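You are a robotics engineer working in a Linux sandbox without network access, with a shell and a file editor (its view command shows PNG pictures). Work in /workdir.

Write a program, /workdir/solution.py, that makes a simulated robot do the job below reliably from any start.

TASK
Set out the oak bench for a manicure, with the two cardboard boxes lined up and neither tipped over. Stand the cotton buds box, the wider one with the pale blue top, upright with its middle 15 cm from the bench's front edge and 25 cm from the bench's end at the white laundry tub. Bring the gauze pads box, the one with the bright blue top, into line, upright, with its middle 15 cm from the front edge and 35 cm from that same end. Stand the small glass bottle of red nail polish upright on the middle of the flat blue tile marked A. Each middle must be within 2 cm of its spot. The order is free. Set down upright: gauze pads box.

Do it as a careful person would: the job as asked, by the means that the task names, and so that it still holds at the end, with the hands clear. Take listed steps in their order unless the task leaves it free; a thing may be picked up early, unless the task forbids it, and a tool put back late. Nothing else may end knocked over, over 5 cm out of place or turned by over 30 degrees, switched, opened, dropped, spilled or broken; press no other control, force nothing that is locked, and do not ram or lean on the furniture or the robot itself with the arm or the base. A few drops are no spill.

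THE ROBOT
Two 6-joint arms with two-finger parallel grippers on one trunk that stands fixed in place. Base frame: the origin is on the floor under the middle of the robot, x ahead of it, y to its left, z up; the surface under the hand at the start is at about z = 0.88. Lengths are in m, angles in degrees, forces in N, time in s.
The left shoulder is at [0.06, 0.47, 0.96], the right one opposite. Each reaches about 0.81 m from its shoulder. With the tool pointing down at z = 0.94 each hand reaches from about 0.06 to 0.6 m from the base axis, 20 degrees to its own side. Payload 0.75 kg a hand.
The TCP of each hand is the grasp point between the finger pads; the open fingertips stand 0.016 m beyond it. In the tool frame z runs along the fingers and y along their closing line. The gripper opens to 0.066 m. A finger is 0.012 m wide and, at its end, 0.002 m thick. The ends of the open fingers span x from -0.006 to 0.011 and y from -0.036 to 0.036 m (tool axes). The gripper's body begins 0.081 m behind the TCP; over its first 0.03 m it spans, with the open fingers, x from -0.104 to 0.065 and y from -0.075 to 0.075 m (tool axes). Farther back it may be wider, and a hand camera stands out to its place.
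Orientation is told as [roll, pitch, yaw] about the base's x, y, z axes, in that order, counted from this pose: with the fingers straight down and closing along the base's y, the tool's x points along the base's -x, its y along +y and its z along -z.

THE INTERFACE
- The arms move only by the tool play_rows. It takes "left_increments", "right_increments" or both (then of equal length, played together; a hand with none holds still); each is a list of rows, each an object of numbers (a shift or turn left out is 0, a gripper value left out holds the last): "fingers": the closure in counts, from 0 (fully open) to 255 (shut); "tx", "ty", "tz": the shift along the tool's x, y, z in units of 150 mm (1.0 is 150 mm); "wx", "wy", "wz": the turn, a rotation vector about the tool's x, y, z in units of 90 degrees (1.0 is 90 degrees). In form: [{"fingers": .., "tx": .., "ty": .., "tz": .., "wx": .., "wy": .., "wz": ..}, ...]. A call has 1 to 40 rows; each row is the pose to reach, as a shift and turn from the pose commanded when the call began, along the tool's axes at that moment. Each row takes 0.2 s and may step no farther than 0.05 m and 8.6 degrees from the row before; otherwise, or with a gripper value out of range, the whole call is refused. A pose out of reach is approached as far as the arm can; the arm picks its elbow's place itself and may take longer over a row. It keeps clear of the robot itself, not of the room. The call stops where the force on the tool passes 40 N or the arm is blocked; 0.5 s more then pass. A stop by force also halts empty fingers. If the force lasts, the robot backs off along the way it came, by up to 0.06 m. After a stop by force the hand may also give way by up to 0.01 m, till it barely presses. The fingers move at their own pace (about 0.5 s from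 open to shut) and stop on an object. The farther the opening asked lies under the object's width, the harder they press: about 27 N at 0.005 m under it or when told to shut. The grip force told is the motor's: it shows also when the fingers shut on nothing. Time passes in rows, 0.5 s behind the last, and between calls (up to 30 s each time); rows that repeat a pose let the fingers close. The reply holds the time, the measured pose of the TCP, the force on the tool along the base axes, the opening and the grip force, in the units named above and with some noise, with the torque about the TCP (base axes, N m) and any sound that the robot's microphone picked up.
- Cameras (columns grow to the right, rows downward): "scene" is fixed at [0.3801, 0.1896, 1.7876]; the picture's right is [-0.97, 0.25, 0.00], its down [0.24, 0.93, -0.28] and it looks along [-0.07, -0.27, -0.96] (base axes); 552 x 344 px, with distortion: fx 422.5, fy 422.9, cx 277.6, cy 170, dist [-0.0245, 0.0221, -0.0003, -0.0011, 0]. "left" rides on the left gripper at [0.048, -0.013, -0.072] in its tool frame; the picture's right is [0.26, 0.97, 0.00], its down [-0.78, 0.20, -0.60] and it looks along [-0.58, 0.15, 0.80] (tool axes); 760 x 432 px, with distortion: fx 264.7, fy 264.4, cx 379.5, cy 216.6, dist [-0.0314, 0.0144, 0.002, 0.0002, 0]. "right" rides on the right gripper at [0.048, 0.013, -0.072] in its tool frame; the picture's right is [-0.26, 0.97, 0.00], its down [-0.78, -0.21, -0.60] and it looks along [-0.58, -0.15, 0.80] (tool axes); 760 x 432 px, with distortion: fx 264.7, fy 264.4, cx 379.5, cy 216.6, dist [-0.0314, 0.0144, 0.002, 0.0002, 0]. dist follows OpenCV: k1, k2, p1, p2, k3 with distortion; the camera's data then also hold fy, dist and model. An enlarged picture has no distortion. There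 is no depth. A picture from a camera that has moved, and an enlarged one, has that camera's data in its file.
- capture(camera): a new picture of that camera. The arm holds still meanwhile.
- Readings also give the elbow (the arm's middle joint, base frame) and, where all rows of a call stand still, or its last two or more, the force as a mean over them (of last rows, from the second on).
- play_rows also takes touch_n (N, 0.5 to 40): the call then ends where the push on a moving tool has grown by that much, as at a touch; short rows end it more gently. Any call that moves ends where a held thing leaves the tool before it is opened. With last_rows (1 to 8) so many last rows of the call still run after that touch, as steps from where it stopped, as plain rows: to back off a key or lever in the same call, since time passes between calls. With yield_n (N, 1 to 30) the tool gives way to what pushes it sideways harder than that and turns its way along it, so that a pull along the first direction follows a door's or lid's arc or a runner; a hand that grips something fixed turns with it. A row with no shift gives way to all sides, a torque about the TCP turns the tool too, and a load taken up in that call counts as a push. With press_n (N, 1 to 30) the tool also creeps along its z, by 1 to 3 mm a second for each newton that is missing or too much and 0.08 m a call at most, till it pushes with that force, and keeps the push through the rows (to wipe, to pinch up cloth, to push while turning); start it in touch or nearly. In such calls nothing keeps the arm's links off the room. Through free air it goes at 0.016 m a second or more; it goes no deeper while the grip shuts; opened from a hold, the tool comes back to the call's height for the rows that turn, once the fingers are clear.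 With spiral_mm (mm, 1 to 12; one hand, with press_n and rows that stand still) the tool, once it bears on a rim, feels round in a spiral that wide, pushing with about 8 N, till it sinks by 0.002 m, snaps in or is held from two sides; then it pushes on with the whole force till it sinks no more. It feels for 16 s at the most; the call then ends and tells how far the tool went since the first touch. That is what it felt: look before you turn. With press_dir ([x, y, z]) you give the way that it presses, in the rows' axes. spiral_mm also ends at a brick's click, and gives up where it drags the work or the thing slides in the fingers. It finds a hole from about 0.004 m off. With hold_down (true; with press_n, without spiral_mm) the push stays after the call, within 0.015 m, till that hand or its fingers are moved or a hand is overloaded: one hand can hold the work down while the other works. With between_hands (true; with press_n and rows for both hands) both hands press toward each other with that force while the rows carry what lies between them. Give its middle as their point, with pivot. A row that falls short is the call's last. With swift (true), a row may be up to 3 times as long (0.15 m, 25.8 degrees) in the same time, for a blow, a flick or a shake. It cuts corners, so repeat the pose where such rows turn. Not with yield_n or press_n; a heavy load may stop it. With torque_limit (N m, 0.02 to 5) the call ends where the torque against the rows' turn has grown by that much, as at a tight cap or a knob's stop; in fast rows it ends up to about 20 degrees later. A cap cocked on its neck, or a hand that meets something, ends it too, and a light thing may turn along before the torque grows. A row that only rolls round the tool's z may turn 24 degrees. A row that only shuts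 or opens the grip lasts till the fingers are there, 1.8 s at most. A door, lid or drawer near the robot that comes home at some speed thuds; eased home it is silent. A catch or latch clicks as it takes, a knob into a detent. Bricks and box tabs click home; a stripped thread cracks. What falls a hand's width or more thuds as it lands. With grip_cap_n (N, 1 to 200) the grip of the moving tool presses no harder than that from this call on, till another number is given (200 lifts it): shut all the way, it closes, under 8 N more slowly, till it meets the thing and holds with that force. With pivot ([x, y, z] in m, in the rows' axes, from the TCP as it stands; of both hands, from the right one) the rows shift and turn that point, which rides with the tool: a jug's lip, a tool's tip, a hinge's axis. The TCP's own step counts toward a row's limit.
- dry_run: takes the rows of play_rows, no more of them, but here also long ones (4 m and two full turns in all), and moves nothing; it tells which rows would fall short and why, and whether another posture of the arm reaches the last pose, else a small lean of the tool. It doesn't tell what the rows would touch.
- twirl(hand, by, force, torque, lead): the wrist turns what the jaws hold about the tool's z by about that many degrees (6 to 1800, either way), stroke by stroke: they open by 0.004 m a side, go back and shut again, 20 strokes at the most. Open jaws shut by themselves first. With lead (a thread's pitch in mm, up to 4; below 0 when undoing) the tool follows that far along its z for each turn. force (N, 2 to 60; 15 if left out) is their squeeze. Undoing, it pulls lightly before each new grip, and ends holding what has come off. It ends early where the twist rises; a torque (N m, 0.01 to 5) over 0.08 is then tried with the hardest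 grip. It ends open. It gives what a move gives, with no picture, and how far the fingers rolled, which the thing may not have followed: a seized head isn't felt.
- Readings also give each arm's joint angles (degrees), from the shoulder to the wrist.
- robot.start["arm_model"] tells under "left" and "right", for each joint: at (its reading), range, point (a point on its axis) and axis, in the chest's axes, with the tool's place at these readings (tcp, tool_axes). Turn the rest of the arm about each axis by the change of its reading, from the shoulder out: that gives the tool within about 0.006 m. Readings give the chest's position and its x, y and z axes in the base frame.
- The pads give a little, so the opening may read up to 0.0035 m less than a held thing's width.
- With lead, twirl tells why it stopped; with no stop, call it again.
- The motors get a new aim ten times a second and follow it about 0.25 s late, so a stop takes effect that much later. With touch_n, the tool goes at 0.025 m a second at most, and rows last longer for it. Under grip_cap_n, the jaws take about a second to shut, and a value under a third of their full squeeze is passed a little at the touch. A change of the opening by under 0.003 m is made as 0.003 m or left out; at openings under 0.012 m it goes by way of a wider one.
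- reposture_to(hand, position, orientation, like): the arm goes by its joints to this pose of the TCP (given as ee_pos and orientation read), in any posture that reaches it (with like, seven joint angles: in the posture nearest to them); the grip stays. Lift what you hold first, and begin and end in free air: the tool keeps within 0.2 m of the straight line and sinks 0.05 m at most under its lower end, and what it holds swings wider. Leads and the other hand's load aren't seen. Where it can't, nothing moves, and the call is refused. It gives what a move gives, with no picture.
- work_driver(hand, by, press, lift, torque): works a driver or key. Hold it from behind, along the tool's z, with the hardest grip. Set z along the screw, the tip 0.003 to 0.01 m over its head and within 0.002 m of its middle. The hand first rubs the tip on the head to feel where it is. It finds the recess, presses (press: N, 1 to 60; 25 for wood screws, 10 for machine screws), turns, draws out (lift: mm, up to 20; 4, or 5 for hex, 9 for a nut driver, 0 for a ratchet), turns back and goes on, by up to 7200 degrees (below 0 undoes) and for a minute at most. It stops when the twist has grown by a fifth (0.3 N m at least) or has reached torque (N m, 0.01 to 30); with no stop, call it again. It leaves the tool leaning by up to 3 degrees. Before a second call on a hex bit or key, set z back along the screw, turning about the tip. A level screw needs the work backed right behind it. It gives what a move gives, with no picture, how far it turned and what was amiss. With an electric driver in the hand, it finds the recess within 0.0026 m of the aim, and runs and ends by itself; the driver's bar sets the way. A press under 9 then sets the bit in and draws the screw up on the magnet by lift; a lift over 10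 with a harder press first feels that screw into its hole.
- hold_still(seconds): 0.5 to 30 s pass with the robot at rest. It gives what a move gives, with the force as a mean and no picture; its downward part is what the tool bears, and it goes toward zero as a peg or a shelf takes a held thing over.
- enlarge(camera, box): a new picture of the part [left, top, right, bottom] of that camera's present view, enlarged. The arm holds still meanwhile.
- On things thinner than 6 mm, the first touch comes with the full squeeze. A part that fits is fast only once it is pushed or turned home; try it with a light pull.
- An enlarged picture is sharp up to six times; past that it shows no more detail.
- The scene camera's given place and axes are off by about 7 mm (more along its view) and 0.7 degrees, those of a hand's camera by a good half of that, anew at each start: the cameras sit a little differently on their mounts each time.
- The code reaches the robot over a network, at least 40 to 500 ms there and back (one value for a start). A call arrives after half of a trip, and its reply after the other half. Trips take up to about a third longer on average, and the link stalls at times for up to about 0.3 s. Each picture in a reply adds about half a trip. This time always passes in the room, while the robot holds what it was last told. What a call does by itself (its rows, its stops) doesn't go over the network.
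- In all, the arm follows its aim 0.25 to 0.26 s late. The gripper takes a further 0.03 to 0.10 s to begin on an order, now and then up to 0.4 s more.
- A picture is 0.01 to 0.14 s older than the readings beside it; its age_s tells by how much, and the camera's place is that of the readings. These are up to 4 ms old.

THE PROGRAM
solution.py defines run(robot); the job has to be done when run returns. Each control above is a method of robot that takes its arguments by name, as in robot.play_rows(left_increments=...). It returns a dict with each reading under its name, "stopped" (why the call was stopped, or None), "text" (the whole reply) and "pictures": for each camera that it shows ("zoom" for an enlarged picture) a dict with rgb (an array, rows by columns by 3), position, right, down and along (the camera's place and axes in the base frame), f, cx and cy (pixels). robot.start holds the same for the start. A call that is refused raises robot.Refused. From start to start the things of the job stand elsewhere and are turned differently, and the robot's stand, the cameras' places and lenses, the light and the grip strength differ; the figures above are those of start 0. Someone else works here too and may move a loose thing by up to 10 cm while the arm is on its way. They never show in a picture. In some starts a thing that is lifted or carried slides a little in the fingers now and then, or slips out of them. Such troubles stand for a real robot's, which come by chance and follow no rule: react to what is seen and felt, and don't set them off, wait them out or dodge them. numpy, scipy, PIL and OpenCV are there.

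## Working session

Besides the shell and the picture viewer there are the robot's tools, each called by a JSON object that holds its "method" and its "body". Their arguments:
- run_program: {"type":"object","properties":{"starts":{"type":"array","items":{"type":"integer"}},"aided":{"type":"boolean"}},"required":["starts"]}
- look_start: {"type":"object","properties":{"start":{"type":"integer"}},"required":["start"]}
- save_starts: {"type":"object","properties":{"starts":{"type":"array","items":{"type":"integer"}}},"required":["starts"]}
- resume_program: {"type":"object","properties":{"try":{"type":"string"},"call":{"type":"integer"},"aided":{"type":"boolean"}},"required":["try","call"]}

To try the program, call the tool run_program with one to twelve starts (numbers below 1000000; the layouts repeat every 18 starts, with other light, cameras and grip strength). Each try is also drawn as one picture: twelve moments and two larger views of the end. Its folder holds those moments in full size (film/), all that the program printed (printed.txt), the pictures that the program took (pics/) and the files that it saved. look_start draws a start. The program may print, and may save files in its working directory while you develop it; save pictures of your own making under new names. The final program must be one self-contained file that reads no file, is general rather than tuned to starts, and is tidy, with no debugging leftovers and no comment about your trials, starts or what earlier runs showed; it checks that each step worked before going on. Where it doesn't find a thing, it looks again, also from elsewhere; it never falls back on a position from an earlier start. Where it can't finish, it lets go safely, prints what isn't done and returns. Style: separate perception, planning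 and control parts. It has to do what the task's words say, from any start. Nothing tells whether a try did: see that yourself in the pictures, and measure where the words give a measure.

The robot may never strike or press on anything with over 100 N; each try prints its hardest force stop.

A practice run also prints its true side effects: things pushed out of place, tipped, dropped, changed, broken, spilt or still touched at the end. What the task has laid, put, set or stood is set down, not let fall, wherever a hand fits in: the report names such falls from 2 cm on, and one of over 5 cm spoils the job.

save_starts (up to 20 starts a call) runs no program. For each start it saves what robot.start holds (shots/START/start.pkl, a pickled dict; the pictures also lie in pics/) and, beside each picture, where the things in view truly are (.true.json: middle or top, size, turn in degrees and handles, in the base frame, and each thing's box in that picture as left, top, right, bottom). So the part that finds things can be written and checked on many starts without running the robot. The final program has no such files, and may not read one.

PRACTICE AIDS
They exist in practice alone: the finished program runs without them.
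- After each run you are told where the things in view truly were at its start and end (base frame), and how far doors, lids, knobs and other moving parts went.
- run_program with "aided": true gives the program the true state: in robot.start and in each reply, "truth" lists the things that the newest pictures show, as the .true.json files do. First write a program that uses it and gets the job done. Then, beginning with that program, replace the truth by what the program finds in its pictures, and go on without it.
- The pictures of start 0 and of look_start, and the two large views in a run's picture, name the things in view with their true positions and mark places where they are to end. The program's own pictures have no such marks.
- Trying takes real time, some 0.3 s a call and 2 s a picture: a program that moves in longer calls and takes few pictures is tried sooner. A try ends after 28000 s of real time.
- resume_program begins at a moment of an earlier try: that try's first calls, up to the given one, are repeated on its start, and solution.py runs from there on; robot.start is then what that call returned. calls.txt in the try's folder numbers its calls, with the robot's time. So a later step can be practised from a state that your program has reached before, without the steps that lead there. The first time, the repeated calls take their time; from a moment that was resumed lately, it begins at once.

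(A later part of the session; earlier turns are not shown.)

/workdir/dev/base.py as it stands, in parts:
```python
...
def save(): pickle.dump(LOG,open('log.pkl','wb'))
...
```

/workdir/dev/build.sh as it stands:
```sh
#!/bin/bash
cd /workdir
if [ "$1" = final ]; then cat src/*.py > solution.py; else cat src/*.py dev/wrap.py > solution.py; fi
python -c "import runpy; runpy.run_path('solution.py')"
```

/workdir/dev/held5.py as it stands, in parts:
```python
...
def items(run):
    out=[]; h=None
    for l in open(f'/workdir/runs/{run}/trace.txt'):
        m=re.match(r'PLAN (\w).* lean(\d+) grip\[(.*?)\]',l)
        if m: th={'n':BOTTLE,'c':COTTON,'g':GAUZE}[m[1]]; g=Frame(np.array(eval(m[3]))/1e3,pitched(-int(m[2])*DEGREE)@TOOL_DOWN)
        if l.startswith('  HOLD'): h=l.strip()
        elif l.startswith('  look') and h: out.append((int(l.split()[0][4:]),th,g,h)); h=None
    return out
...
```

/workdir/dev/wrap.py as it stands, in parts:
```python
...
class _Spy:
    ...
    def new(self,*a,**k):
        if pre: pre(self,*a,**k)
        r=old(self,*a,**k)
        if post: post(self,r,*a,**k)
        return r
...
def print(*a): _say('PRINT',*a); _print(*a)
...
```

View /workdir/dev/t.png

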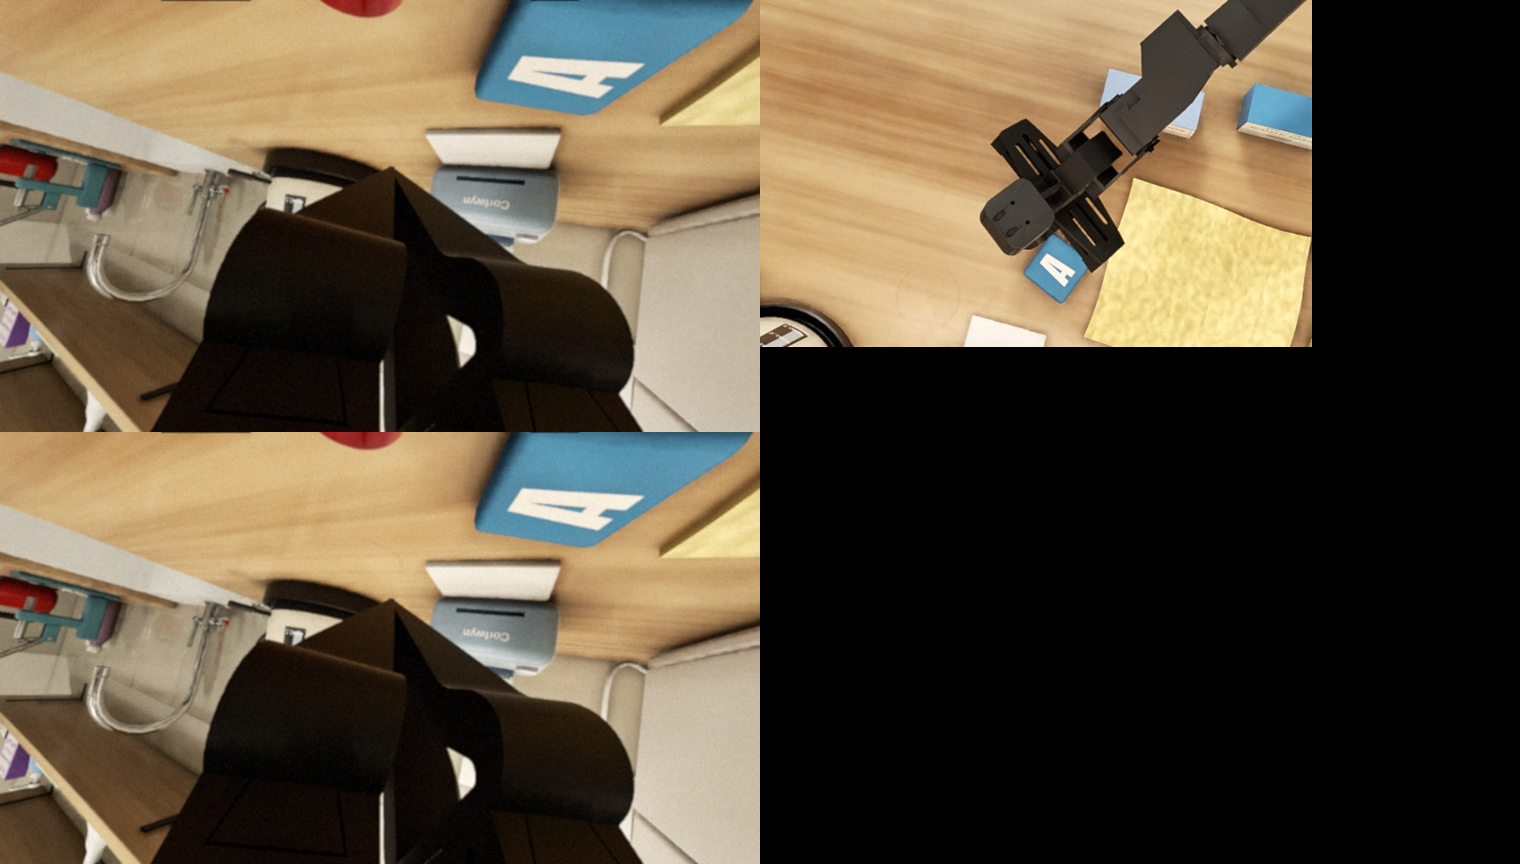

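```bash
cd /workdir && cat > solution.py <<'EOF'
import numpy as np
def show(robot,r):
    p=robot.capture(camera='left')
    b=[t for t in p.get('truth',[]) if 'polish' in str(t.get('name',t))]
    print(r['t'],r['left_ee_pos'],r['left_grip_width'],r['left_grasp_force'],r['stopped'],[(t.get('middle'),) for t in b])
def run(robot):
    show(robot,robot.start)
    for k in range(8):
        r=robot.play_rows(left_increments=[{'tx':-0.1535/6,'ty':-0.0107/6,'tz':-0.1315/6}])
        show(robot,r)
EOF
```

```text
(no output)
```

{"method": "resume_program", "body": {"try": "017_start52", "call": 40, "aided": true}}

```text
start 52: the program ran to its end; ended at 73 s after 17 calls; force stops 0; side effects: nail polish bottle/cap is still touched; picture: runs/019_start52/film.png
truly, at the start (base frame, m): cotton buds box middle [0.454, 0.177, 0.92], turned -90.0 degrees; oak bench top [0.6, 0.6, 0.88], turned -90.0 degrees; gauze pads box middle [0.433, 0.316, 0.922], turned -90.0 degrees; nail polish bottle middle [0.548, 0.0, 0.915], turned -90.0 degrees; bath letter tile middle [0.639, 0.123, 0.887], turned 158.0 degrees; baby bib middle [0.622, 0.273, 0.881], its own corners [[0.53, 0.178, 0.881], [0.697, 0.167, 0.881], [0.71, 0.363, 0.881], [0.543, 0.374, 0.881]], 100% lying open; washing sponge middle [0.615, 0.43, 0.897]; lid middle [0.548, 0.0, 0.937], turned -90.0 degrees; tablet tin lid middle [0.625, 0.53, 0.919], turned to -0.0 degrees (shut 0.0, open 125.0); tablet tin middle [0.625, 0.53, 0.897], turned -94.0 degrees; ultraviolet sanitiser door middle [0.749, 0.358, 0.97], turned to 0.0 degrees (shut 0.0, open 110.0); teething ring middle [0.615, 0.645, 0.887], turned -90.0 degrees; label printer power button middle [0.782, 0.123, 0.936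], slid to -0.0 (shut 0.0, open 0.002)
truly, at the end (base frame, m): cotton buds box middle [0.454, 0.177, 0.92], turned -90.0 degrees; oak bench top [0.6, 0.6, 0.88], turned -90.0 degrees; gauze pads box middle [0.433, 0.316, 0.922], turned -90.0 degrees; nail polish bottle middle [0.616, 0.077, 0.935], turned -81.0 degrees; bath letter tile middle [0.639, 0.123, 0.887], turned 158.0 degrees; lid middle [0.608, 0.083, 0.956], turned -81.0 degrees; label printer print button middle [0.782, 0.057, 0.936], slid to -0.0 (shut 0.0, open 0.002); label printer power button middle [0.782, 0.123, 0.936], slid to -0.0 (shut 0.0, open 0.002); label printer middle [0.788, 0.09, 0.911], turned -90.0 degrees; baby bib middle [0.622, 0.273, 0.881], its own corners [[0.53, 0.178, 0.881], [0.697, 0.167, 0.881], [0.71, 0.363, 0.881], [0.543, 0.374, 0.881]], 100% lying open; kettle switch middle [0.733, -0.177, 0.918], turned to 0.0 degrees (shut 0.0, open 14.0); kettle base middle [0.83, -0.122, 0.891], turned -90.0 degrees; kettle middle [0.83, -0.153, 0.994], turned -90.0 degrees; ultraviolet sanitiser door middle [0.749, 0.358, 0.97], turned to 0.0 degrees (shut 0.0, open 110.0); kettle lid middle [0.831, -0.125, 1.095], turned to -0.0 degrees (shut 0.0, open 82.0); washing sponge middle [0.615, 0.43, 0.897]
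truly, parts that move: tablet tin lid turns from 0 (shut) to 125 (open) degrees: -0 at the start, -0 to -0 on the way, -0 at the end; ultraviolet sanitiser door turns from 0 (shut) to 110 (open) degrees: 0 at the start, 0 to 0 on the way, 0 at the end; label printer power button slides from 0 (shut) to 2 (open) mm: -0 at the start, -0 to -0 on the way, -0 at the end; label printer print button slides from 0 (shut) to 2 (open) mm: -0 at the start, -0 to -0 on the way, -0 at the end; kettle switch turns from 0 (shut) to 14 (open) degrees: 0 at the start, 0 to 0 on the way, 0 at the end; label tape cover turns from 0 (shut) to 105 (open) degrees: -0 at the start, -0 to -0 on the way, -0 at the end; kettle lid turns from 0 (shut) to 82 (open) degrees: -0 at the start, -0 to -0 on the way, -0 at the end
65.5 [0.6262, 0.0848, 0.9266] 0.0156 8.2 None [(None,)]
66.3 [0.6257, 0.0849, 0.9264] 0.0156 8.4 None [(None,)]
67.2 [0.6255, 0.0847, 0.9285] 0.0156 8.5 None [(None,)]
68.1 [0.6256, 0.085, 0.9311] 0.0156 8.5 None [(None,)]
69.0 [0.6262, 0.0845, 0.937] 0.0165 0.0 None [(None,)]
69.9 [0.6254, 0.0846, 0.9411] 0.0138 8.9 None [(None,)]
70.8 [0.6257, 0.0844, 0.9463] 0.0138 8.3 None [(None,)]
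71.7 [0.6253, 0.0844, 0.9509] 0.0138 9.4 None [(None,)]
72.6 [0.6255, 0.0844, 0.956] 0.0138 9.3 None [(None,)]
```

```bash
cd /workdir/runs/019_start52 && python -c "
from PIL import Image
import glob
fs=sorted(glob.glob('pics/*.png')); print(fs)
ims=[Image.open(f).crop((230,0,560,330)) for f in fs][-8:]
W=Image.new('RGB',(1320,660))
for i,m in enumerate(ims): W.paste(m,((i%4)*330,(i//4)*330))
W.save('/workdir/dev/t.png')"; cd /workdir; dev/build.sh final; wc -l solution.py
```

```text
['pics/051_left.png', 'pics/054_left.png', 'pics/056_left.png', 'pics/058_left.png', 'pics/060_left.png', 'pics/062_left.png', 'pics/064_left.png', 'pics/067_left.png', 'pics/069_left.png']
1670 solution.py
```

View /workdir/dev/t.png

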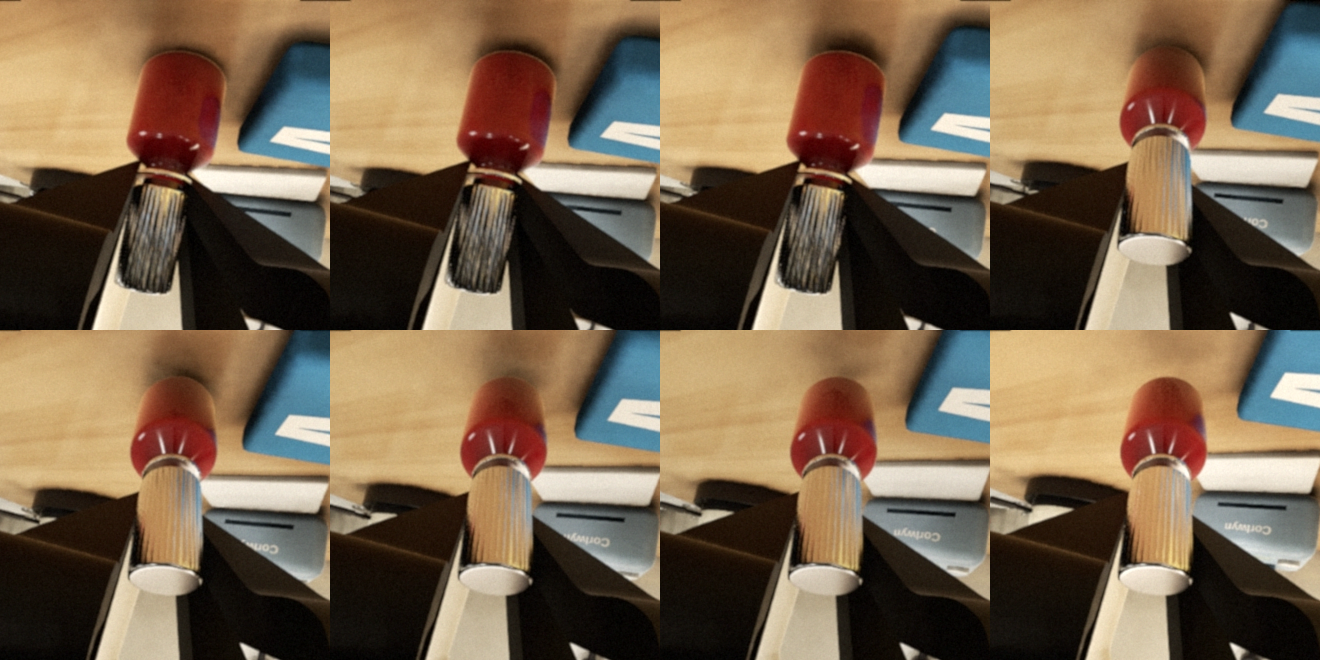

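```bash
cd /workdir && cat > dev/exp_grip.py <<'EOF'
import numpy as np
BACK=__BACK__; FORCE=__FORCE__; DOWN=__DOWN__
def show(robot,r,pic=True):
    b=[]
    if pic:
        p=robot.capture(camera='left')
        T=p.get('truth',[])
        T=T if isinstance(T,list) else [T]
        b=[{k:v for k,v in t.items() if k in('name','middle','centre','pos','position')} or list(t) for t in T if 'polish' in str(t) or "'lid'" in str(t)]
    print(r['t'],r['left_ee_pos'],r['left_grip_width'],r['left_grasp_force'],r['stopped'],str(b)[:200])
def run(robot):
    up=np.array([-0.1535,-0.0107,-0.1315]); up/=np.linalg.norm(up)
    d=(np.array([0,0,-BACK])-up*DOWN)/0.15
    r=robot.play_rows(left_increments=[dict(zip(('tx','ty','tz'),d.tolist()))]*2); show(robot,r,False)
    r=robot.play_rows(left_increments=[{'fingers':255}]*2,grip_cap_n=FORCE); show(robot,r)
    r=robot.play_rows(left_increments=[dict(zip(('tx','ty','tz'),(up*s*0.2).tolist())) for s in (.34,.64,.89,1,1)]); show(robot,r)
    r=robot.hold_still(seconds=1.5); show(robot,r)
EOF
sed -e 's/__BACK__/0.008/;s/__FORCE__/10/;s/__DOWN__/0.002/' dev/exp_grip.py > solution.py
```

```text
(no output)
```

{"method": "resume_program", "body": {"try": "017_start52", "call": 39, "aided": true}}

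```text
start 52: the program ran to its end; ended at 70 s after 7 calls; force stops 0; side effects: nail polish bottle is still touched; nail polish bottle/cap is still touched; picture: runs/020_start52/film.png
truly, at the start (base frame, m): cotton buds box middle [0.454, 0.177, 0.92], turned -90.0 degrees; oak bench top [0.6, 0.6, 0.88], turned -90.0 degrees; gauze pads box middle [0.433, 0.316, 0.922], turned -90.0 degrees; nail polish bottle middle [0.548, 0.0, 0.915], turned -90.0 degrees; bath letter tile middle [0.639, 0.123, 0.887], turned 158.0 degrees; baby bib middle [0.622, 0.273, 0.881], its own corners [[0.53, 0.178, 0.881], [0.697, 0.167, 0.881], [0.71, 0.363, 0.881], [0.543, 0.374, 0.881]], 100% lying open; washing sponge middle [0.615, 0.43, 0.897]; lid middle [0.548, 0.0, 0.937], turned -90.0 degrees; tablet tin lid middle [0.625, 0.53, 0.919], turned to -0.0 degrees (shut 0.0, open 125.0); tablet tin middle [0.625, 0.53, 0.897], turned -94.0 degrees; ultraviolet sanitiser door middle [0.749, 0.358, 0.97], turned to 0.0 degrees (shut 0.0, open 110.0); teething ring middle [0.615, 0.645, 0.887], turned -90.0 degrees; label printer power button middle [0.782, 0.123, 0.936], slid to -0.0 (shut 0.0, open 0.002)
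truly, at the end (base frame, m): cotton buds box middle [0.454, 0.177, 0.92], turned -90.0 degrees; oak bench top [0.6, 0.6, 0.88], turned -90.0 degrees; gauze pads box middle [0.433, 0.316, 0.922], turned -90.0 degrees; nail polish bottle middle [0.62, 0.074, 0.938], turned -76.0 degrees; bath letter tile middle [0.639, 0.123, 0.887], turned 158.0 degrees; lid middle [0.62, 0.074, 0.961], turned -76.0 degrees; label printer print button middle [0.782, 0.057, 0.936], slid to -0.0 (shut 0.0, open 0.002); label printer power button middle [0.782, 0.123, 0.936], slid to -0.0 (shut 0.0, open 0.002); label printer middle [0.788, 0.09, 0.911], turned -90.0 degrees; baby bib middle [0.622, 0.273, 0.881], its own corners [[0.53, 0.178, 0.881], [0.697, 0.167, 0.881], [0.71, 0.363, 0.881], [0.543, 0.374, 0.881]], 100% lying open; kettle switch middle [0.733, -0.177, 0.918], turned to 0.0 degrees (shut 0.0, open 14.0); kettle base middle [0.83, -0.122, 0.891], turned -90.0 degrees; ultraviolet sanitiser door middle [0.749, 0.358, 0.97], turned to 0.0 degrees (shut 0.0, open 110.0); kettle middle [0.83, -0.153, 0.994], turned -90.0 degrees; kettle lid middle [0.831, -0.125, 1.095], turned to -0.0 degrees (shut 0.0, open 82.0); washing sponge middle [0.615, 0.43, 0.897]
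truly, parts that move: tablet tin lid turns from 0 (shut) to 125 (open) degrees: -0 at the start, -0 to -0 on the way, -0 at the end; ultraviolet sanitiser door turns from 0 (shut) to 110 (open) degrees: 0 at the start, 0 to 0 on the way, 0 at the end; label printer power button slides from 0 (shut) to 2 (open) mm: -0 at the start, -0 to -0 on the way, -0 at the end; label printer print button slides from 0 (shut) to 2 (open) mm: -0 at the start, -0 to -0 on the way, -0 at the end; kettle switch turns from 0 (shut) to 14 (open) degrees: 0 at the start, 0 to 0 on the way, 0 at the end; label tape cover turns from 0 (shut) to 105 (open) degrees: -0 at the start, -0 to -0 on the way, -0 at the end; kettle lid turns from 0 (shut) to 82 (open) degrees: -0 at the start, -0 to -0 on the way, -0 at the end
62.0 [0.6213, 0.0875, 0.9271] 0.0655 0.1 None []
66.2 [0.6201, 0.088, 0.9284] 0.0181 8.8 None [{'name': 'nail polish bottle', 'centre': [0.619, 0.074, 0.915]}, {'name': 'lid', 'centre': [0.619, 0.074, 0.938]}]
67.9 [0.6203, 0.0878, 0.9497] 0.0181 8.5 None [{'name': 'nail polish bottle', 'centre': [0.619, 0.074, 0.936]}, {'name': 'lid', 'centre': [0.619, 0.074, 0.959]}]
70.1 [0.6209, 0.0877, 0.9513] 0.0181 8.9 None [{'name': 'nail polish bottle', 'centre': [0.62, 0.074, 0.938]}, {'name': 'lid', 'centre': [0.62, 0.074, 0.961]}]
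```

```bash
cd /workdir && sed -e 's/__BACK__/0.0/;s/__FORCE__/10/;s/__DOWN__/0.0/' dev/exp_grip.py > solution.py
```

```text
(no output)
```

{"method": "resume_program", "body": {"try": "017_start52", "call": 39, "aided": true}}

```text
start 52: the program ran to its end; ended at 70 s after 7 calls; force stops 0; side effects: nail polish bottle is still touched; nail polish bottle/cap is still touched; picture: runs/021_start52/film.png
truly, at the start (base frame, m): cotton buds box middle [0.454, 0.177, 0.92], turned -90.0 degrees; oak bench top [0.6, 0.6, 0.88], turned -90.0 degrees; gauze pads box middle [0.433, 0.316, 0.922], turned -90.0 degrees; nail polish bottle middle [0.548, 0.0, 0.915], turned -90.0 degrees; bath letter tile middle [0.639, 0.123, 0.887], turned 158.0 degrees; baby bib middle [0.622, 0.273, 0.881], its own corners [[0.53, 0.178, 0.881], [0.697, 0.167, 0.881], [0.71, 0.363, 0.881], [0.543, 0.374, 0.881]], 100% lying open; washing sponge middle [0.615, 0.43, 0.897]; lid middle [0.548, 0.0, 0.937], turned -90.0 degrees; tablet tin lid middle [0.625, 0.53, 0.919], turned to -0.0 degrees (shut 0.0, open 125.0); tablet tin middle [0.625, 0.53, 0.897], turned -94.0 degrees; ultraviolet sanitiser door middle [0.749, 0.358, 0.97], turned to 0.0 degrees (shut 0.0, open 110.0); teething ring middle [0.615, 0.645, 0.887], turned -90.0 degrees; label printer power button middle [0.782, 0.123, 0.936], slid to -0.0 (shut 0.0, open 0.002)
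truly, at the end (base frame, m): cotton buds box middle [0.454, 0.177, 0.92], turned -90.0 degrees; oak bench top [0.6, 0.6, 0.88], turned -90.0 degrees; gauze pads box middle [0.433, 0.316, 0.922], turned -90.0 degrees; nail polish bottle middle [0.618, 0.076, 0.937], turned -75.0 degrees; bath letter tile middle [0.639, 0.123, 0.887], turned 158.0 degrees; lid middle [0.618, 0.076, 0.96], turned -75.0 degrees; label printer print button middle [0.782, 0.057, 0.936], slid to -0.0 (shut 0.0, open 0.002); label printer power button middle [0.782, 0.123, 0.936], slid to -0.0 (shut 0.0, open 0.002); label printer middle [0.788, 0.09, 0.911], turned -90.0 degrees; baby bib middle [0.622, 0.273, 0.881], its own corners [[0.53, 0.178, 0.881], [0.697, 0.167, 0.881], [0.71, 0.363, 0.881], [0.543, 0.374, 0.881]], 100% lying open; kettle switch middle [0.733, -0.177, 0.918], turned to 0.0 degrees (shut 0.0, open 14.0); kettle base middle [0.83, -0.122, 0.891], turned -90.0 degrees; kettle middle [0.83, -0.153, 0.994], turned -90.0 degrees; ultraviolet sanitiser door middle [0.749, 0.358, 0.97], turned to 0.0 degrees (shut 0.0, open 110.0); kettle lid middle [0.831, -0.125, 1.095], turned to -0.0 degrees (shut 0.0, open 82.0); washing sponge middle [0.615, 0.43, 0.897]
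truly, parts that move: tablet tin lid turns from 0 (shut) to 125 (open) degrees: -0 at the start, -0 to -0 on the way, -0 at the end; ultraviolet sanitiser door turns from 0 (shut) to 110 (open) degrees: 0 at the start, 0 to 0 on the way, 0 at the end; label printer power button slides from 0 (shut) to 2 (open) mm: -0 at the start, -0 to -0 on the way, -0 at the end; label printer print button slides from 0 (shut) to 2 (open) mm: -0 at the start, -0 to -0 on the way, -0 at the end; label tape cover turns from 0 (shut) to 105 (open) degrees: -0 at the start, -0 to -0 on the way, -0 at the end; kettle switch turns from 0 (shut) to 14 (open) degrees: 0 at the start, 0 to 0 on the way, 0 at the end; kettle lid turns from 0 (shut) to 82 (open) degrees: -0 at the start, -0 to -0 on the way, -0 at the end
62.0 [0.6269, 0.0836, 0.9249] 0.0655 0.0 None []
66.4 [0.6269, 0.0839, 0.9261] 0.0153 8.3 None [{'name': 'nail polish bottle', 'centre': [0.619, 0.075, 0.915]}, {'name': 'lid', 'centre': [0.619, 0.075, 0.938]}]
68.1 [0.6254, 0.0849, 0.9464] 0.0153 8.3 None [{'name': 'nail polish bottle', 'centre': [0.617, 0.076, 0.936]}, {'name': 'lid', 'centre': [0.618, 0.076, 0.958]}]
70.3 [0.6258, 0.0851, 0.9482] 0.0153 7.9 None [{'name': 'nail polish bottle', 'centre': [0.618, 0.076, 0.937]}, {'name': 'lid', 'centre': [0.618, 0.076, 0.96]}]
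```

```bash
cd /workdir && cat > dev/exp_sweep.py <<'EOF'
import numpy as np
from scipy.spatial.transform import Rotation
H='__HAND__'
def axes(r): return Rotation.from_euler('xyz',r[H+'_orientation'],degrees=True).as_matrix()@np.diag([-1,1,-1.])
def truth(robot):
    p=robot.capture(camera=H)
    return np.array([t['centre'] for t in p['truth'] if 'polish' in t['name']][0])
def run(robot):
    r=robot.start; R=axes(r); fwd=R[:,2]*[1,1,0]; fwd/=np.linalg.norm(fwd)
    def play(d,**k): return robot.play_rows(**{H+'_increments':[dict(zip(('tx','ty','tz'),(R.T@d/0.15).tolist()))]*2})
    p0=np.array(r[H+'_ee_pos']); b0=truth(robot)
    play(fwd*0.006+[0,0,__UP__])
    for k in range(13):
        r=robot.play_rows(**{H+'_increments':[{'fingers':255}]*2},grip_cap_n=10)
        b=truth(robot); p=np.array(r[H+'_ee_pos'])
        print('ahead %.1f up %.1f bottle moved %.1f w %.1f'%(((p-p0)-(b-b0))@fwd*1e3,(p-p0)[2]*1e3,(b-b0)@fwd*1e3,r[H+'_grip_width']*1e3))
        robot.play_rows(**{H+'_increments':[{'fingers':100}]*2})
        play(-fwd*0.002)
EOF
sed -e 's/__HAND__/left/;s/__UP__/0.005/' dev/exp_sweep.py > solution.py; grep -n -B4 -A1 '^GRASP' runs/017_start43/trace.txt | head -8 | cut -c1-160;  grep -n -B4 -A1 '^GRASP' runs/017_start2/trace.txt | head -8 | cut -c1-160
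```

```text
20-  look5 right bct e[-3.4, -0.3, 2.9][-1.6, -4.7, 5.3] B(0.211,-0.418,0) c(0.394,0.086,90) g(0.383,0.227,90) b(0.495,-0.106,-45) t(0.494,-0.020,47)
21-  #10 play r n8 t23.5 p[0.5, -0.1054, 0.9317] o[4.8, -32.2, 31.9] F[-13.9, -12.0, -1.1] w0.0661 g0.1  
22-     err [1.8, 0.3, -0.4] [-0.0, -0.1, -0.1]
23-  look6 right bt e[-4.0, 0.5, 3.4][-2.3, -4.4, 5.4] B(0.211,-0.419,0) c(0.395,0.086,90) g(0.383,0.227,90) b(0.495,-0.106,-44) t(0.495,-0.021,47)
24:GRASP
25-  #12 play r n2 t29.2 p[0.5004, -0.1039, 0.9322] o[5.2, -32.4, 31.5] F[-4.4, -3.9, 1.6] w0.0177 g8.1  
--
70-  look17 right Fcg e[-2.5, -0.5, -1.0][-0.1, -5.1, 4.1] B(0.212,-0.418,0) c(0.396,0.086,90) g(0.386,0.227,90) b(0.499,-0.023,39) t(0.497,-0.022,47)
22-     err [-0.9, 1.2, -2.4] [-0.2, 0.3, 0.1]
23-  look6 right bt e[2.1, -1.7, 2.2][-1.4, -2.7, 2.1] B(0.213,-0.520,1) c(0.410,-0.025,91) g(0.349,0.057,91) b(0.515,-0.227,-23) t(0.532,-0.113,55)
24-  #12 play r n2 t21.1 p[0.5128, -0.2239, 0.9341] o[2.6, -23.2, 25.3] F[18.4, 10.0, 0.0] w0.066 g0.2  
25-     err [0.2, 1.2, -0.7] [-0.1, -0.0, 0.2]
26:GRASP
27-  #13 play r n2 t25.4 p[0.5128, -0.225, 0.9337] o[2.6, -23.4, 25.4] F[9.6, 5.1, 0.8] w0.018 g8.6  
--
90-  look21 left Ebct e[-2.2, 0.8, 0.4][-0.0, 2.2, -0.1] B(0.213,-0.517,1) c(0.420,0.071,90) g(0.350,0.056,91) b(0.530,-0.113,62) t(0.530,-0.113,54)
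```

{"method": "resume_program", "body": {"try": "017_start52", "call": 39, "aided": true}}

```text
start 52: the program ran to its end; ended at 128 s after 54 calls; force stops 0; side effects: none; picture: runs/022_start52/film.png
truly, at the start (base frame, m): cotton buds box middle [0.454, 0.177, 0.92], turned -90.0 degrees; oak bench top [0.6, 0.6, 0.88], turned -90.0 degrees; gauze pads box middle [0.433, 0.316, 0.922], turned -90.0 degrees; nail polish bottle middle [0.548, 0.0, 0.915], turned -90.0 degrees; bath letter tile middle [0.639, 0.123, 0.887], turned 158.0 degrees; baby bib middle [0.622, 0.273, 0.881], its own corners [[0.53, 0.178, 0.881], [0.697, 0.167, 0.881], [0.71, 0.363, 0.881], [0.543, 0.374, 0.881]], 100% lying open; washing sponge middle [0.615, 0.43, 0.897]; lid middle [0.548, 0.0, 0.937], turned -90.0 degrees; tablet tin lid middle [0.625, 0.53, 0.919], turned to -0.0 degrees (shut 0.0, open 125.0); tablet tin middle [0.625, 0.53, 0.897], turned -94.0 degrees; ultraviolet sanitiser door middle [0.749, 0.358, 0.97], turned to 0.0 degrees (shut 0.0, open 110.0); teething ring middle [0.615, 0.645, 0.887], turned -90.0 degrees; label printer power button middle [0.782, 0.123, 0.936], slid to -0.0 (shut 0.0, open 0.002)
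truly, at the end (base frame, m): cotton buds box middle [0.454, 0.177, 0.92], turned -90.0 degrees; oak bench top [0.6, 0.6, 0.88], turned -90.0 degrees; gauze pads box middle [0.433, 0.316, 0.922], turned -90.0 degrees; nail polish bottle middle [0.62, 0.075, 0.915], turned -77.0 degrees; bath letter tile middle [0.639, 0.123, 0.887], turned 158.0 degrees; lid middle [0.62, 0.075, 0.937], turned -77.0 degrees; label printer print button middle [0.782, 0.057, 0.936], slid to -0.0 (shut 0.0, open 0.002); baby bib middle [0.622, 0.273, 0.881], its own corners [[0.53, 0.178, 0.881], [0.697, 0.167, 0.881], [0.71, 0.363, 0.881], [0.543, 0.374, 0.881]], 100% lying open; label printer middle [0.788, 0.09, 0.911], turned -90.0 degrees; kettle switch middle [0.733, -0.177, 0.918], turned to 0.0 degrees (shut 0.0, open 14.0); kettle base middle [0.83, -0.122, 0.891], turned -90.0 degrees; ultraviolet sanitiser door middle [0.749, 0.358, 0.97], turned to 0.0 degrees (shut 0.0, open 110.0); kettle middle [0.83, -0.153, 0.994], turned -90.0 degrees; washing sponge middle [0.615, 0.43, 0.897]; kettle lid middle [0.831, -0.125, 1.095], turned to -0.0 degrees (shut 0.0, open 82.0); label printer cord middle [0.954, 0.097, 0.923]
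truly, parts that move: tablet tin lid turns from 0 (shut) to 125 (open) degrees: -0 at the start, -0 to -0 on the way, -0 at the end; ultraviolet sanitiser door turns from 0 (shut) to 110 (open) degrees: 0 at the start, 0 to 0 on the way, 0 at the end; label printer power button slides from 0 (shut) to 2 (open) mm: -0 at the start, -0 to -0 on the way, -0 at the end; label printer print button slides from 0 (shut) to 2 (open) mm: -0 at the start, -0 to -0 on the way, -0 at the end; label tape cover turns from 0 (shut) to 105 (open) degrees: -0 at the start, -0 to -0 on the way, -0 at the end; kettle switch turns from 0 (shut) to 14 (open) degrees: 0 at the start, 0 to 0 on the way, 0 at the end; kettle lid turns from 0 (shut) to 82 (open) degrees: -0 at the start, -0 to -0 on the way, -0 at the end
ahead 3.3 up 13.6 bottle moved 0.6 w 15.2
ahead 3.5 up 12.9 bottle moved 0.0 w 15.3
ahead 0.4 up 8.2 bottle moved 0.8 w 16.8
ahead -0.6 up 6.8 bottle moved 0.6 w 17.2
ahead -4.2 up 4.5 bottle moved 0.6 w 17.8
ahead -7.1 up 5.2 bottle moved 1.4 w 18.0
ahead -8.5 up 5.0 bottle moved 1.4 w 18.0
ahead -11.0 up 4.4 bottle moved 1.4 w 18.0
ahead -12.5 up 4.0 bottle moved 0.6 w 17.9
ahead -14.2 up 5.3 bottle moved 0.6 w 17.9
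ahead -15.8 up 5.6 bottle moved 0.6 w 17.5
ahead -18.3 up 6.0 bottle moved 1.2 w 16.7
ahead -20.0 up 5.7 bottle moved 0.6 w 16.1
```

```bash
cd /workdir && sed -e 's/__HAND__/right/;s/__UP__/0.0/' dev/exp_sweep.py > solution.py
```

```text
(no output)
```

{"method": "resume_program", "body": {"try": "017_start2", "call": 12, "aided": true}}

```text
start 2: the program ran to its end; ended at 101 s after 54 calls; force stops 0; side effects: none; picture: runs/023_start2/film.png
truly, at the start (base frame, m): cotton buds box middle [0.41, -0.022, 0.92], turned -90.0 degrees; oak bench top [0.55, 0.4, 0.88], turned -90.0 degrees; gauze pads box middle [0.352, 0.06, 0.922], turned -90.0 degrees; nail polish bottle middle [0.51, -0.222, 0.915], turned -90.0 degrees; bath letter tile middle [0.528, -0.11, 0.887], turned -36.0 degrees; lid middle [0.51, -0.222, 0.937], turned -90.0 degrees; kettle switch middle [0.683, -0.377, 0.918], turned to 0.0 degrees (shut 0.0, open 14.0); baby bib middle [0.572, 0.073, 0.881], its own corners [[0.48, -0.022, 0.881], [0.647, -0.033, 0.881], [0.66, 0.163, 0.881], [0.493, 0.174, 0.881]], 100% lying open; label printer print button middle [0.732, -0.143, 0.936], slid to -0.0 (shut 0.0, open 0.002); kettle lid middle [0.781, -0.325, 1.095], turned to -0.0 degrees (shut 0.0, open 82.0); kettle middle [0.78, -0.353, 0.994], turned -90.0 degrees; washing sponge middle [0.565, 0.23, 0.897]; label printer power button middle [0.732, -0.077, 0.936], slid to -0.0 (shut 0.0, open 0.002); kettle base middle [0.78, -0.322, 0.891], turned -90.0 degrees; label printer middle [0.738, -0.11, 0.911], turned -90.0 degrees; ultraviolet sanitiser start button middle [0.704, 0.098, 1.073], slid to -0.0 (shut 0.0, open 0.002)
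truly, at the end (base frame, m): cotton buds box middle [0.41, -0.022, 0.92], turned -90.0 degrees; oak bench top [0.55, 0.4, 0.88], turned -90.0 degrees; gauze pads box middle [0.352, 0.06, 0.922], turned -90.0 degrees; nail polish bottle middle [0.51, -0.221, 0.915], turned -94.0 degrees; bath letter tile middle [0.528, -0.11, 0.887], turned -36.0 degrees; lid middle [0.51, -0.221, 0.937], turned -94.0 degrees; kettle switch middle [0.683, -0.377, 0.918], turned to 0.0 degrees (shut 0.0, open 14.0); label printer print button middle [0.732, -0.143, 0.936], slid to -0.0 (shut 0.0, open 0.002); label printer power button middle [0.732, -0.077, 0.936], slid to -0.0 (shut 0.0, open 0.002); label printer middle [0.738, -0.11, 0.911], turned -90.0 degrees; kettle base middle [0.78, -0.322, 0.891], turned -90.0 degrees; kettle middle [0.78, -0.353, 0.994], turned -90.0 degrees; label tape cover middle [0.782, -0.11, 0.946], turned to -0.0 degrees (shut 0.0, open 105.0); baby bib middle [0.572, 0.073, 0.881], its own corners [[0.48, -0.022, 0.881], [0.647, -0.033, 0.881], [0.66, 0.163, 0.881], [0.493, 0.174, 0.881]], 100% lying open; label tape roll middle [0.79, -0.11, 0.938], turned -90.0 degrees; lid middle [0.577, 0.62, 1.008], turned -30.0 degrees
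truly, parts that move: kettle switch turns from 0 (shut) to 14 (open) degrees: 0 at the start, 0 to 0 on the way, 0 at the end; label printer print button slides from 0 (shut) to 2 (open) mm: -0 at the start, -0 to -0 on the way, -0 at the end; kettle lid turns from 0 (shut) to 82 (open) degrees: -0 at the start, -0 to -0 on the way, -0 at the end; label printer power button slides from 0 (shut) to 2 (open) mm: -0 at the start, -0 to -0 on the way, -0 at the end; ultraviolet sanitiser start button slides from 0 (shut) to 2 (open) mm: -0 at the start, -0 to -0 on the way, -0 at the end; tablet tin lid turns from 0 (shut) to 125 (open) degrees: -0 at the start, -0 to -0 on the way, -0 at the end; label tape cover turns from 0 (shut) to 105 (open) degrees: -0 at the start, -0 to -0 on the way, -0 at the end
ahead 4.2 up 6.8 bottle moved 0.0 w 17.4
ahead 3.9 up 7.1 bottle moved 0.0 w 17.6
ahead 1.3 up 4.3 bottle moved 0.5 w 18.0
ahead -1.6 up 0.5 bottle moved 0.0 w 18.0
ahead -2.1 up 0.4 bottle moved 0.0 w 18.0
ahead -5.4 up 0.4 bottle moved 0.0 w 18.0
ahead -7.1 up 0.6 bottle moved 0.0 w 18.0
ahead -9.0 up 0.4 bottle moved -0.5 w 18.0
ahead -10.7 up 0.9 bottle moved -0.5 w 17.6
ahead -12.5 up 0.7 bottle moved -0.5 w 16.7
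ahead -13.7 up 0.7 bottle moved -0.5 w 16.5
ahead -20.1 up 0.9 bottle moved 2.8 w 0.0
ahead -20.4 up 1.3 bottle moved 1.4 w 0.0
```

{"method": "resume_program", "body": {"try": "017_start85", "call": 11, "aided": true}}

```text
start 85: the program ran to its end; ended at 89 s after 54 calls; force stops 0; side effects: none; picture: runs/024_start85/film.png
truly, at the start (base frame, m): cotton buds box middle [0.417, 0.029, 0.92], turned -90.0 degrees; oak bench top [0.55, 0.45, 0.88], turned -90.0 degrees; gauze pads box middle [0.357, 0.171, 0.922], turned -90.0 degrees; nail polish bottle middle [0.51, -0.169, 0.915], turned -90.0 degrees; bath letter tile middle [0.558, -0.037, 0.887], turned 26.0 degrees; lid middle [0.51, -0.169, 0.937], turned -90.0 degrees; baby bib middle [0.572, 0.123, 0.881], its own corners [[0.48, 0.028, 0.881], [0.647, 0.017, 0.881], [0.66, 0.213, 0.881], [0.493, 0.224, 0.881]], 100% lying open; washing sponge middle [0.565, 0.28, 0.897]; ultraviolet sanitiser start button middle [0.704, 0.148, 1.073], slid to -0.0 (shut 0.0, open 0.002); tablet tin lid middle [0.575, 0.38, 0.919], turned to -0.0 degrees (shut 0.0, open 125.0); ultraviolet sanitiser door middle [0.699, 0.208, 0.97], turned to 0.0 degrees (shut 0.0, open 110.0); tablet tin middle [0.575, 0.38, 0.897], turned -94.0 degrees; kettle switch middle [0.683, -0.327, 0.918], turned to 0.0 degrees (shut 0.0, open 14.0); label printer print button middle [0.732, -0.093, 0.936], slid to -0.0 (shut 0.0, open 0.002); label printer power button middle [0.732, -0.027, 0.936], slid to -0.0 (shut 0.0, open 0.002)
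truly, at the end (base frame, m): cotton buds box middle [0.417, 0.029, 0.92], turned -90.0 degrees; oak bench top [0.55, 0.45, 0.88], turned -90.0 degrees; gauze pads box middle [0.357, 0.171, 0.922], turned -90.0 degrees; nail polish bottle middle [0.513, -0.162, 0.915], turned -116.0 degrees; bath letter tile middle [0.558, -0.037, 0.887], turned 26.0 degrees; lid middle [0.513, -0.162, 0.937], turned -116.0 degrees; kettle switch middle [0.683, -0.327, 0.918], turned to 0.0 degrees (shut 0.0, open 14.0); label printer print button middle [0.732, -0.093, 0.936], slid to -0.0 (shut 0.0, open 0.002); label printer power button middle [0.732, -0.027, 0.936], slid to -0.0 (shut 0.0, open 0.002); label printer middle [0.738, -0.06, 0.911], turned -90.0 degrees; kettle base middle [0.78, -0.272, 0.891], turned -90.0 degrees; label tape cover middle [0.782, -0.06, 0.946], turned to -0.0 degrees (shut 0.0, open 105.0); kettle middle [0.78, -0.303, 0.994], turned -90.0 degrees; baby bib middle [0.572, 0.123, 0.881], its own corners [[0.48, 0.028, 0.881], [0.647, 0.017, 0.881], [0.66, 0.213, 0.881], [0.493, 0.224, 0.881]], 100% lying open; label tape roll middle [0.79, -0.06, 0.938], turned -90.0 degrees; bottle teat middle [0.52, 0.58, 0.898], turned -90.0 degrees
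truly, parts that move: ultraviolet sanitiser start button slides from 0 (shut) to 2 (open) mm: -0 at the start, -0 to -0 on the way, -0 at the end; tablet tin lid turns from 0 (shut) to 125 (open) degrees: -0 at the start, -0 to -0 on the way, -0 at the end; ultraviolet sanitiser door turns from 0 (shut) to 110 (open) degrees: 0 at the start, 0 to 0 on the way, 0 at the end; kettle switch turns from 0 (shut) to 14 (open) degrees: 0 at the start, 0 to 0 on the way, 0 at the end; label printer print button slides from 0 (shut) to 2 (open) mm: -0 at the start, -0 to -0 on the way, -0 at the end; label printer power button slides from 0 (shut) to 2 (open) mm: -0 at the start, -0 to -0 on the way, -0 at the end; label tape cover turns from 0 (shut) to 105 (open) degrees: -0 at the start, -0 to -0 on the way, -0 at the end
ahead 8.7 up 1.2 bottle moved -0.3 w 14.9
ahead 7.5 up 0.4 bottle moved 0.6 w 15.2
ahead 4.8 up -3.8 bottle moved 0.6 w 15.8
ahead 3.2 up -5.8 bottle moved 0.6 w 15.5
ahead 2.5 up -5.7 bottle moved -0.3 w 15.8
ahead 1.4 up -5.3 bottle moved -1.1 w 17.2
ahead -0.7 up -5.3 bottle moved -1.1 w 17.8
ahead -3.2 up -4.7 bottle moved -1.1 w 17.8
ahead -5.7 up -5.5 bottle moved -1.1 w 18.2
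ahead -7.7 up -5.7 bottle moved -1.1 w 18.2
ahead -19.3 up -7.8 bottle moved 7.5 w 0.0
ahead -19.3 up -9.4 bottle moved 6.2 w 0.0
ahead -22.1 up -11.7 bottle moved 6.4 w 0.0
```

```bash
cd /workdir && dev/build.sh && cat dev/held5.py | head -40; ls runs/022_start52/pics | head -8; cat runs/022_start52/pics/$(ls runs/022_start52/pics | head -1)
```

```text
# replays grip_in_view for all held looks, with the planned grip as the taken one; prints found/in_view
from v import *
import os,re,lib
from multiprocessing import Pool
SRC=open('/workdir/src/10_picture.py').read(); a=SRC.index('def grip_in_view')
exec(SRC[a:].replace("    if found <","    STAT[:]=[found,edges[0].in_view,change,moved(change),edges]\n    if found <"),lib.__dict__); lib.STAT=[]
def items(run):
    out=[]; h=None
    for l in open(f'/workdir/runs/{run}/trace.txt'):
        m=re.match(r'PLAN (\w).* lean(\d+) grip\[(.*?)\]',l)
        if m: th={'n':BOTTLE,'c':COTTON,'g':GAUZE}[m[1]]; g=Frame(np.array(eval(m[3]))/1e3,pitched(-int(m[2])*DEGREE)@TOOL_DOWN)
        if l.startswith('  HOLD'): h=l.strip()
        elif l.startswith('  look') and h: out.append((int(l.split()[0][4:]),th,g,h)); h=None
    return out
def fit(lk,th,g):
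    hand=lk['state']['source']; mount=Frame(*lk['state']['mounts'][hand]); P=Picture(lk['data'])
    if th is BOTTLE: P=P.without(mount,both_fingers(lk['reply'][hand+'_grip_width']),3)
    r=lib.grip_in_view(P,mount,th,g); return r,P,mount
def one(run):
    LK=looks(run); out=[]
    for i,th,g,h in items(run):
        r,P,mount=fit(LK[i],th,g); f,n,ch=lib.STAT[:3]; out.append((run,i,short([th]),f/max(n,1),f,round(ch[2]*1e3,1),h,r is not None))
    return out
if __name__=='__main__':
  if ':' in sys.argv[1]:
    ims=[]
    for a in sys.argv[1:]:
        run,i=a.split(':'); LK=looks(run); _,th,g,h=[x for x in items(run) if x[0]==int(i)][0]; r,P,mount=fit(LK[int(i)],th,g); F,edges=lib.STAT[3:]
        m=np.ascontiguousarray(P.rgb[...,::-1].astype(np.uint8))
        for o in thing_outlines(th,F.to_own(mount.origin)):
            for u in P.project(mount,F.to_base(o.points)):
                if np.abs(u).max()<2000: cv2.circle(m,(int(u[0]),int(u[1])),2,(255,0,255),-1)
        for e in edges:
            for u in e.pixels: cv2.circle(m,(int(u[0]),int(u[1])),2,(0,255,0),-1)
        ims.append(m[:300,130:630])
    cv2.imwrite('t.png',np.hstack(ims))
  else:
    runs=sorted(os.path.basename(p) for q in sys.argv[1:] for p in glob.glob(f'/workdir/runs/{q}*'))
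    with Pool() as p: R=sum(p.map(one,runs),[])
    for k in 'cgb':
050_left.json
050_left.png
054_left.json
054_left.png
059_left.json
059_left.png
064_left.json
064_left.png
{"position": [0.549, 0.1218, 0.9371], "right": [0.3914, 0.8824, -0.2609], "down": [0.2155, 0.1877, 0.9583], "along": [0.8946, -0.4313, -0.1167], "f": 264.7, "cx": 379.5, "cy": 216.6, "fy": 264.4, "dist": [-0.0314, 0.0144, 0.002, 0.0002, 0], "model": "radial", "age_s": 0.033}
```

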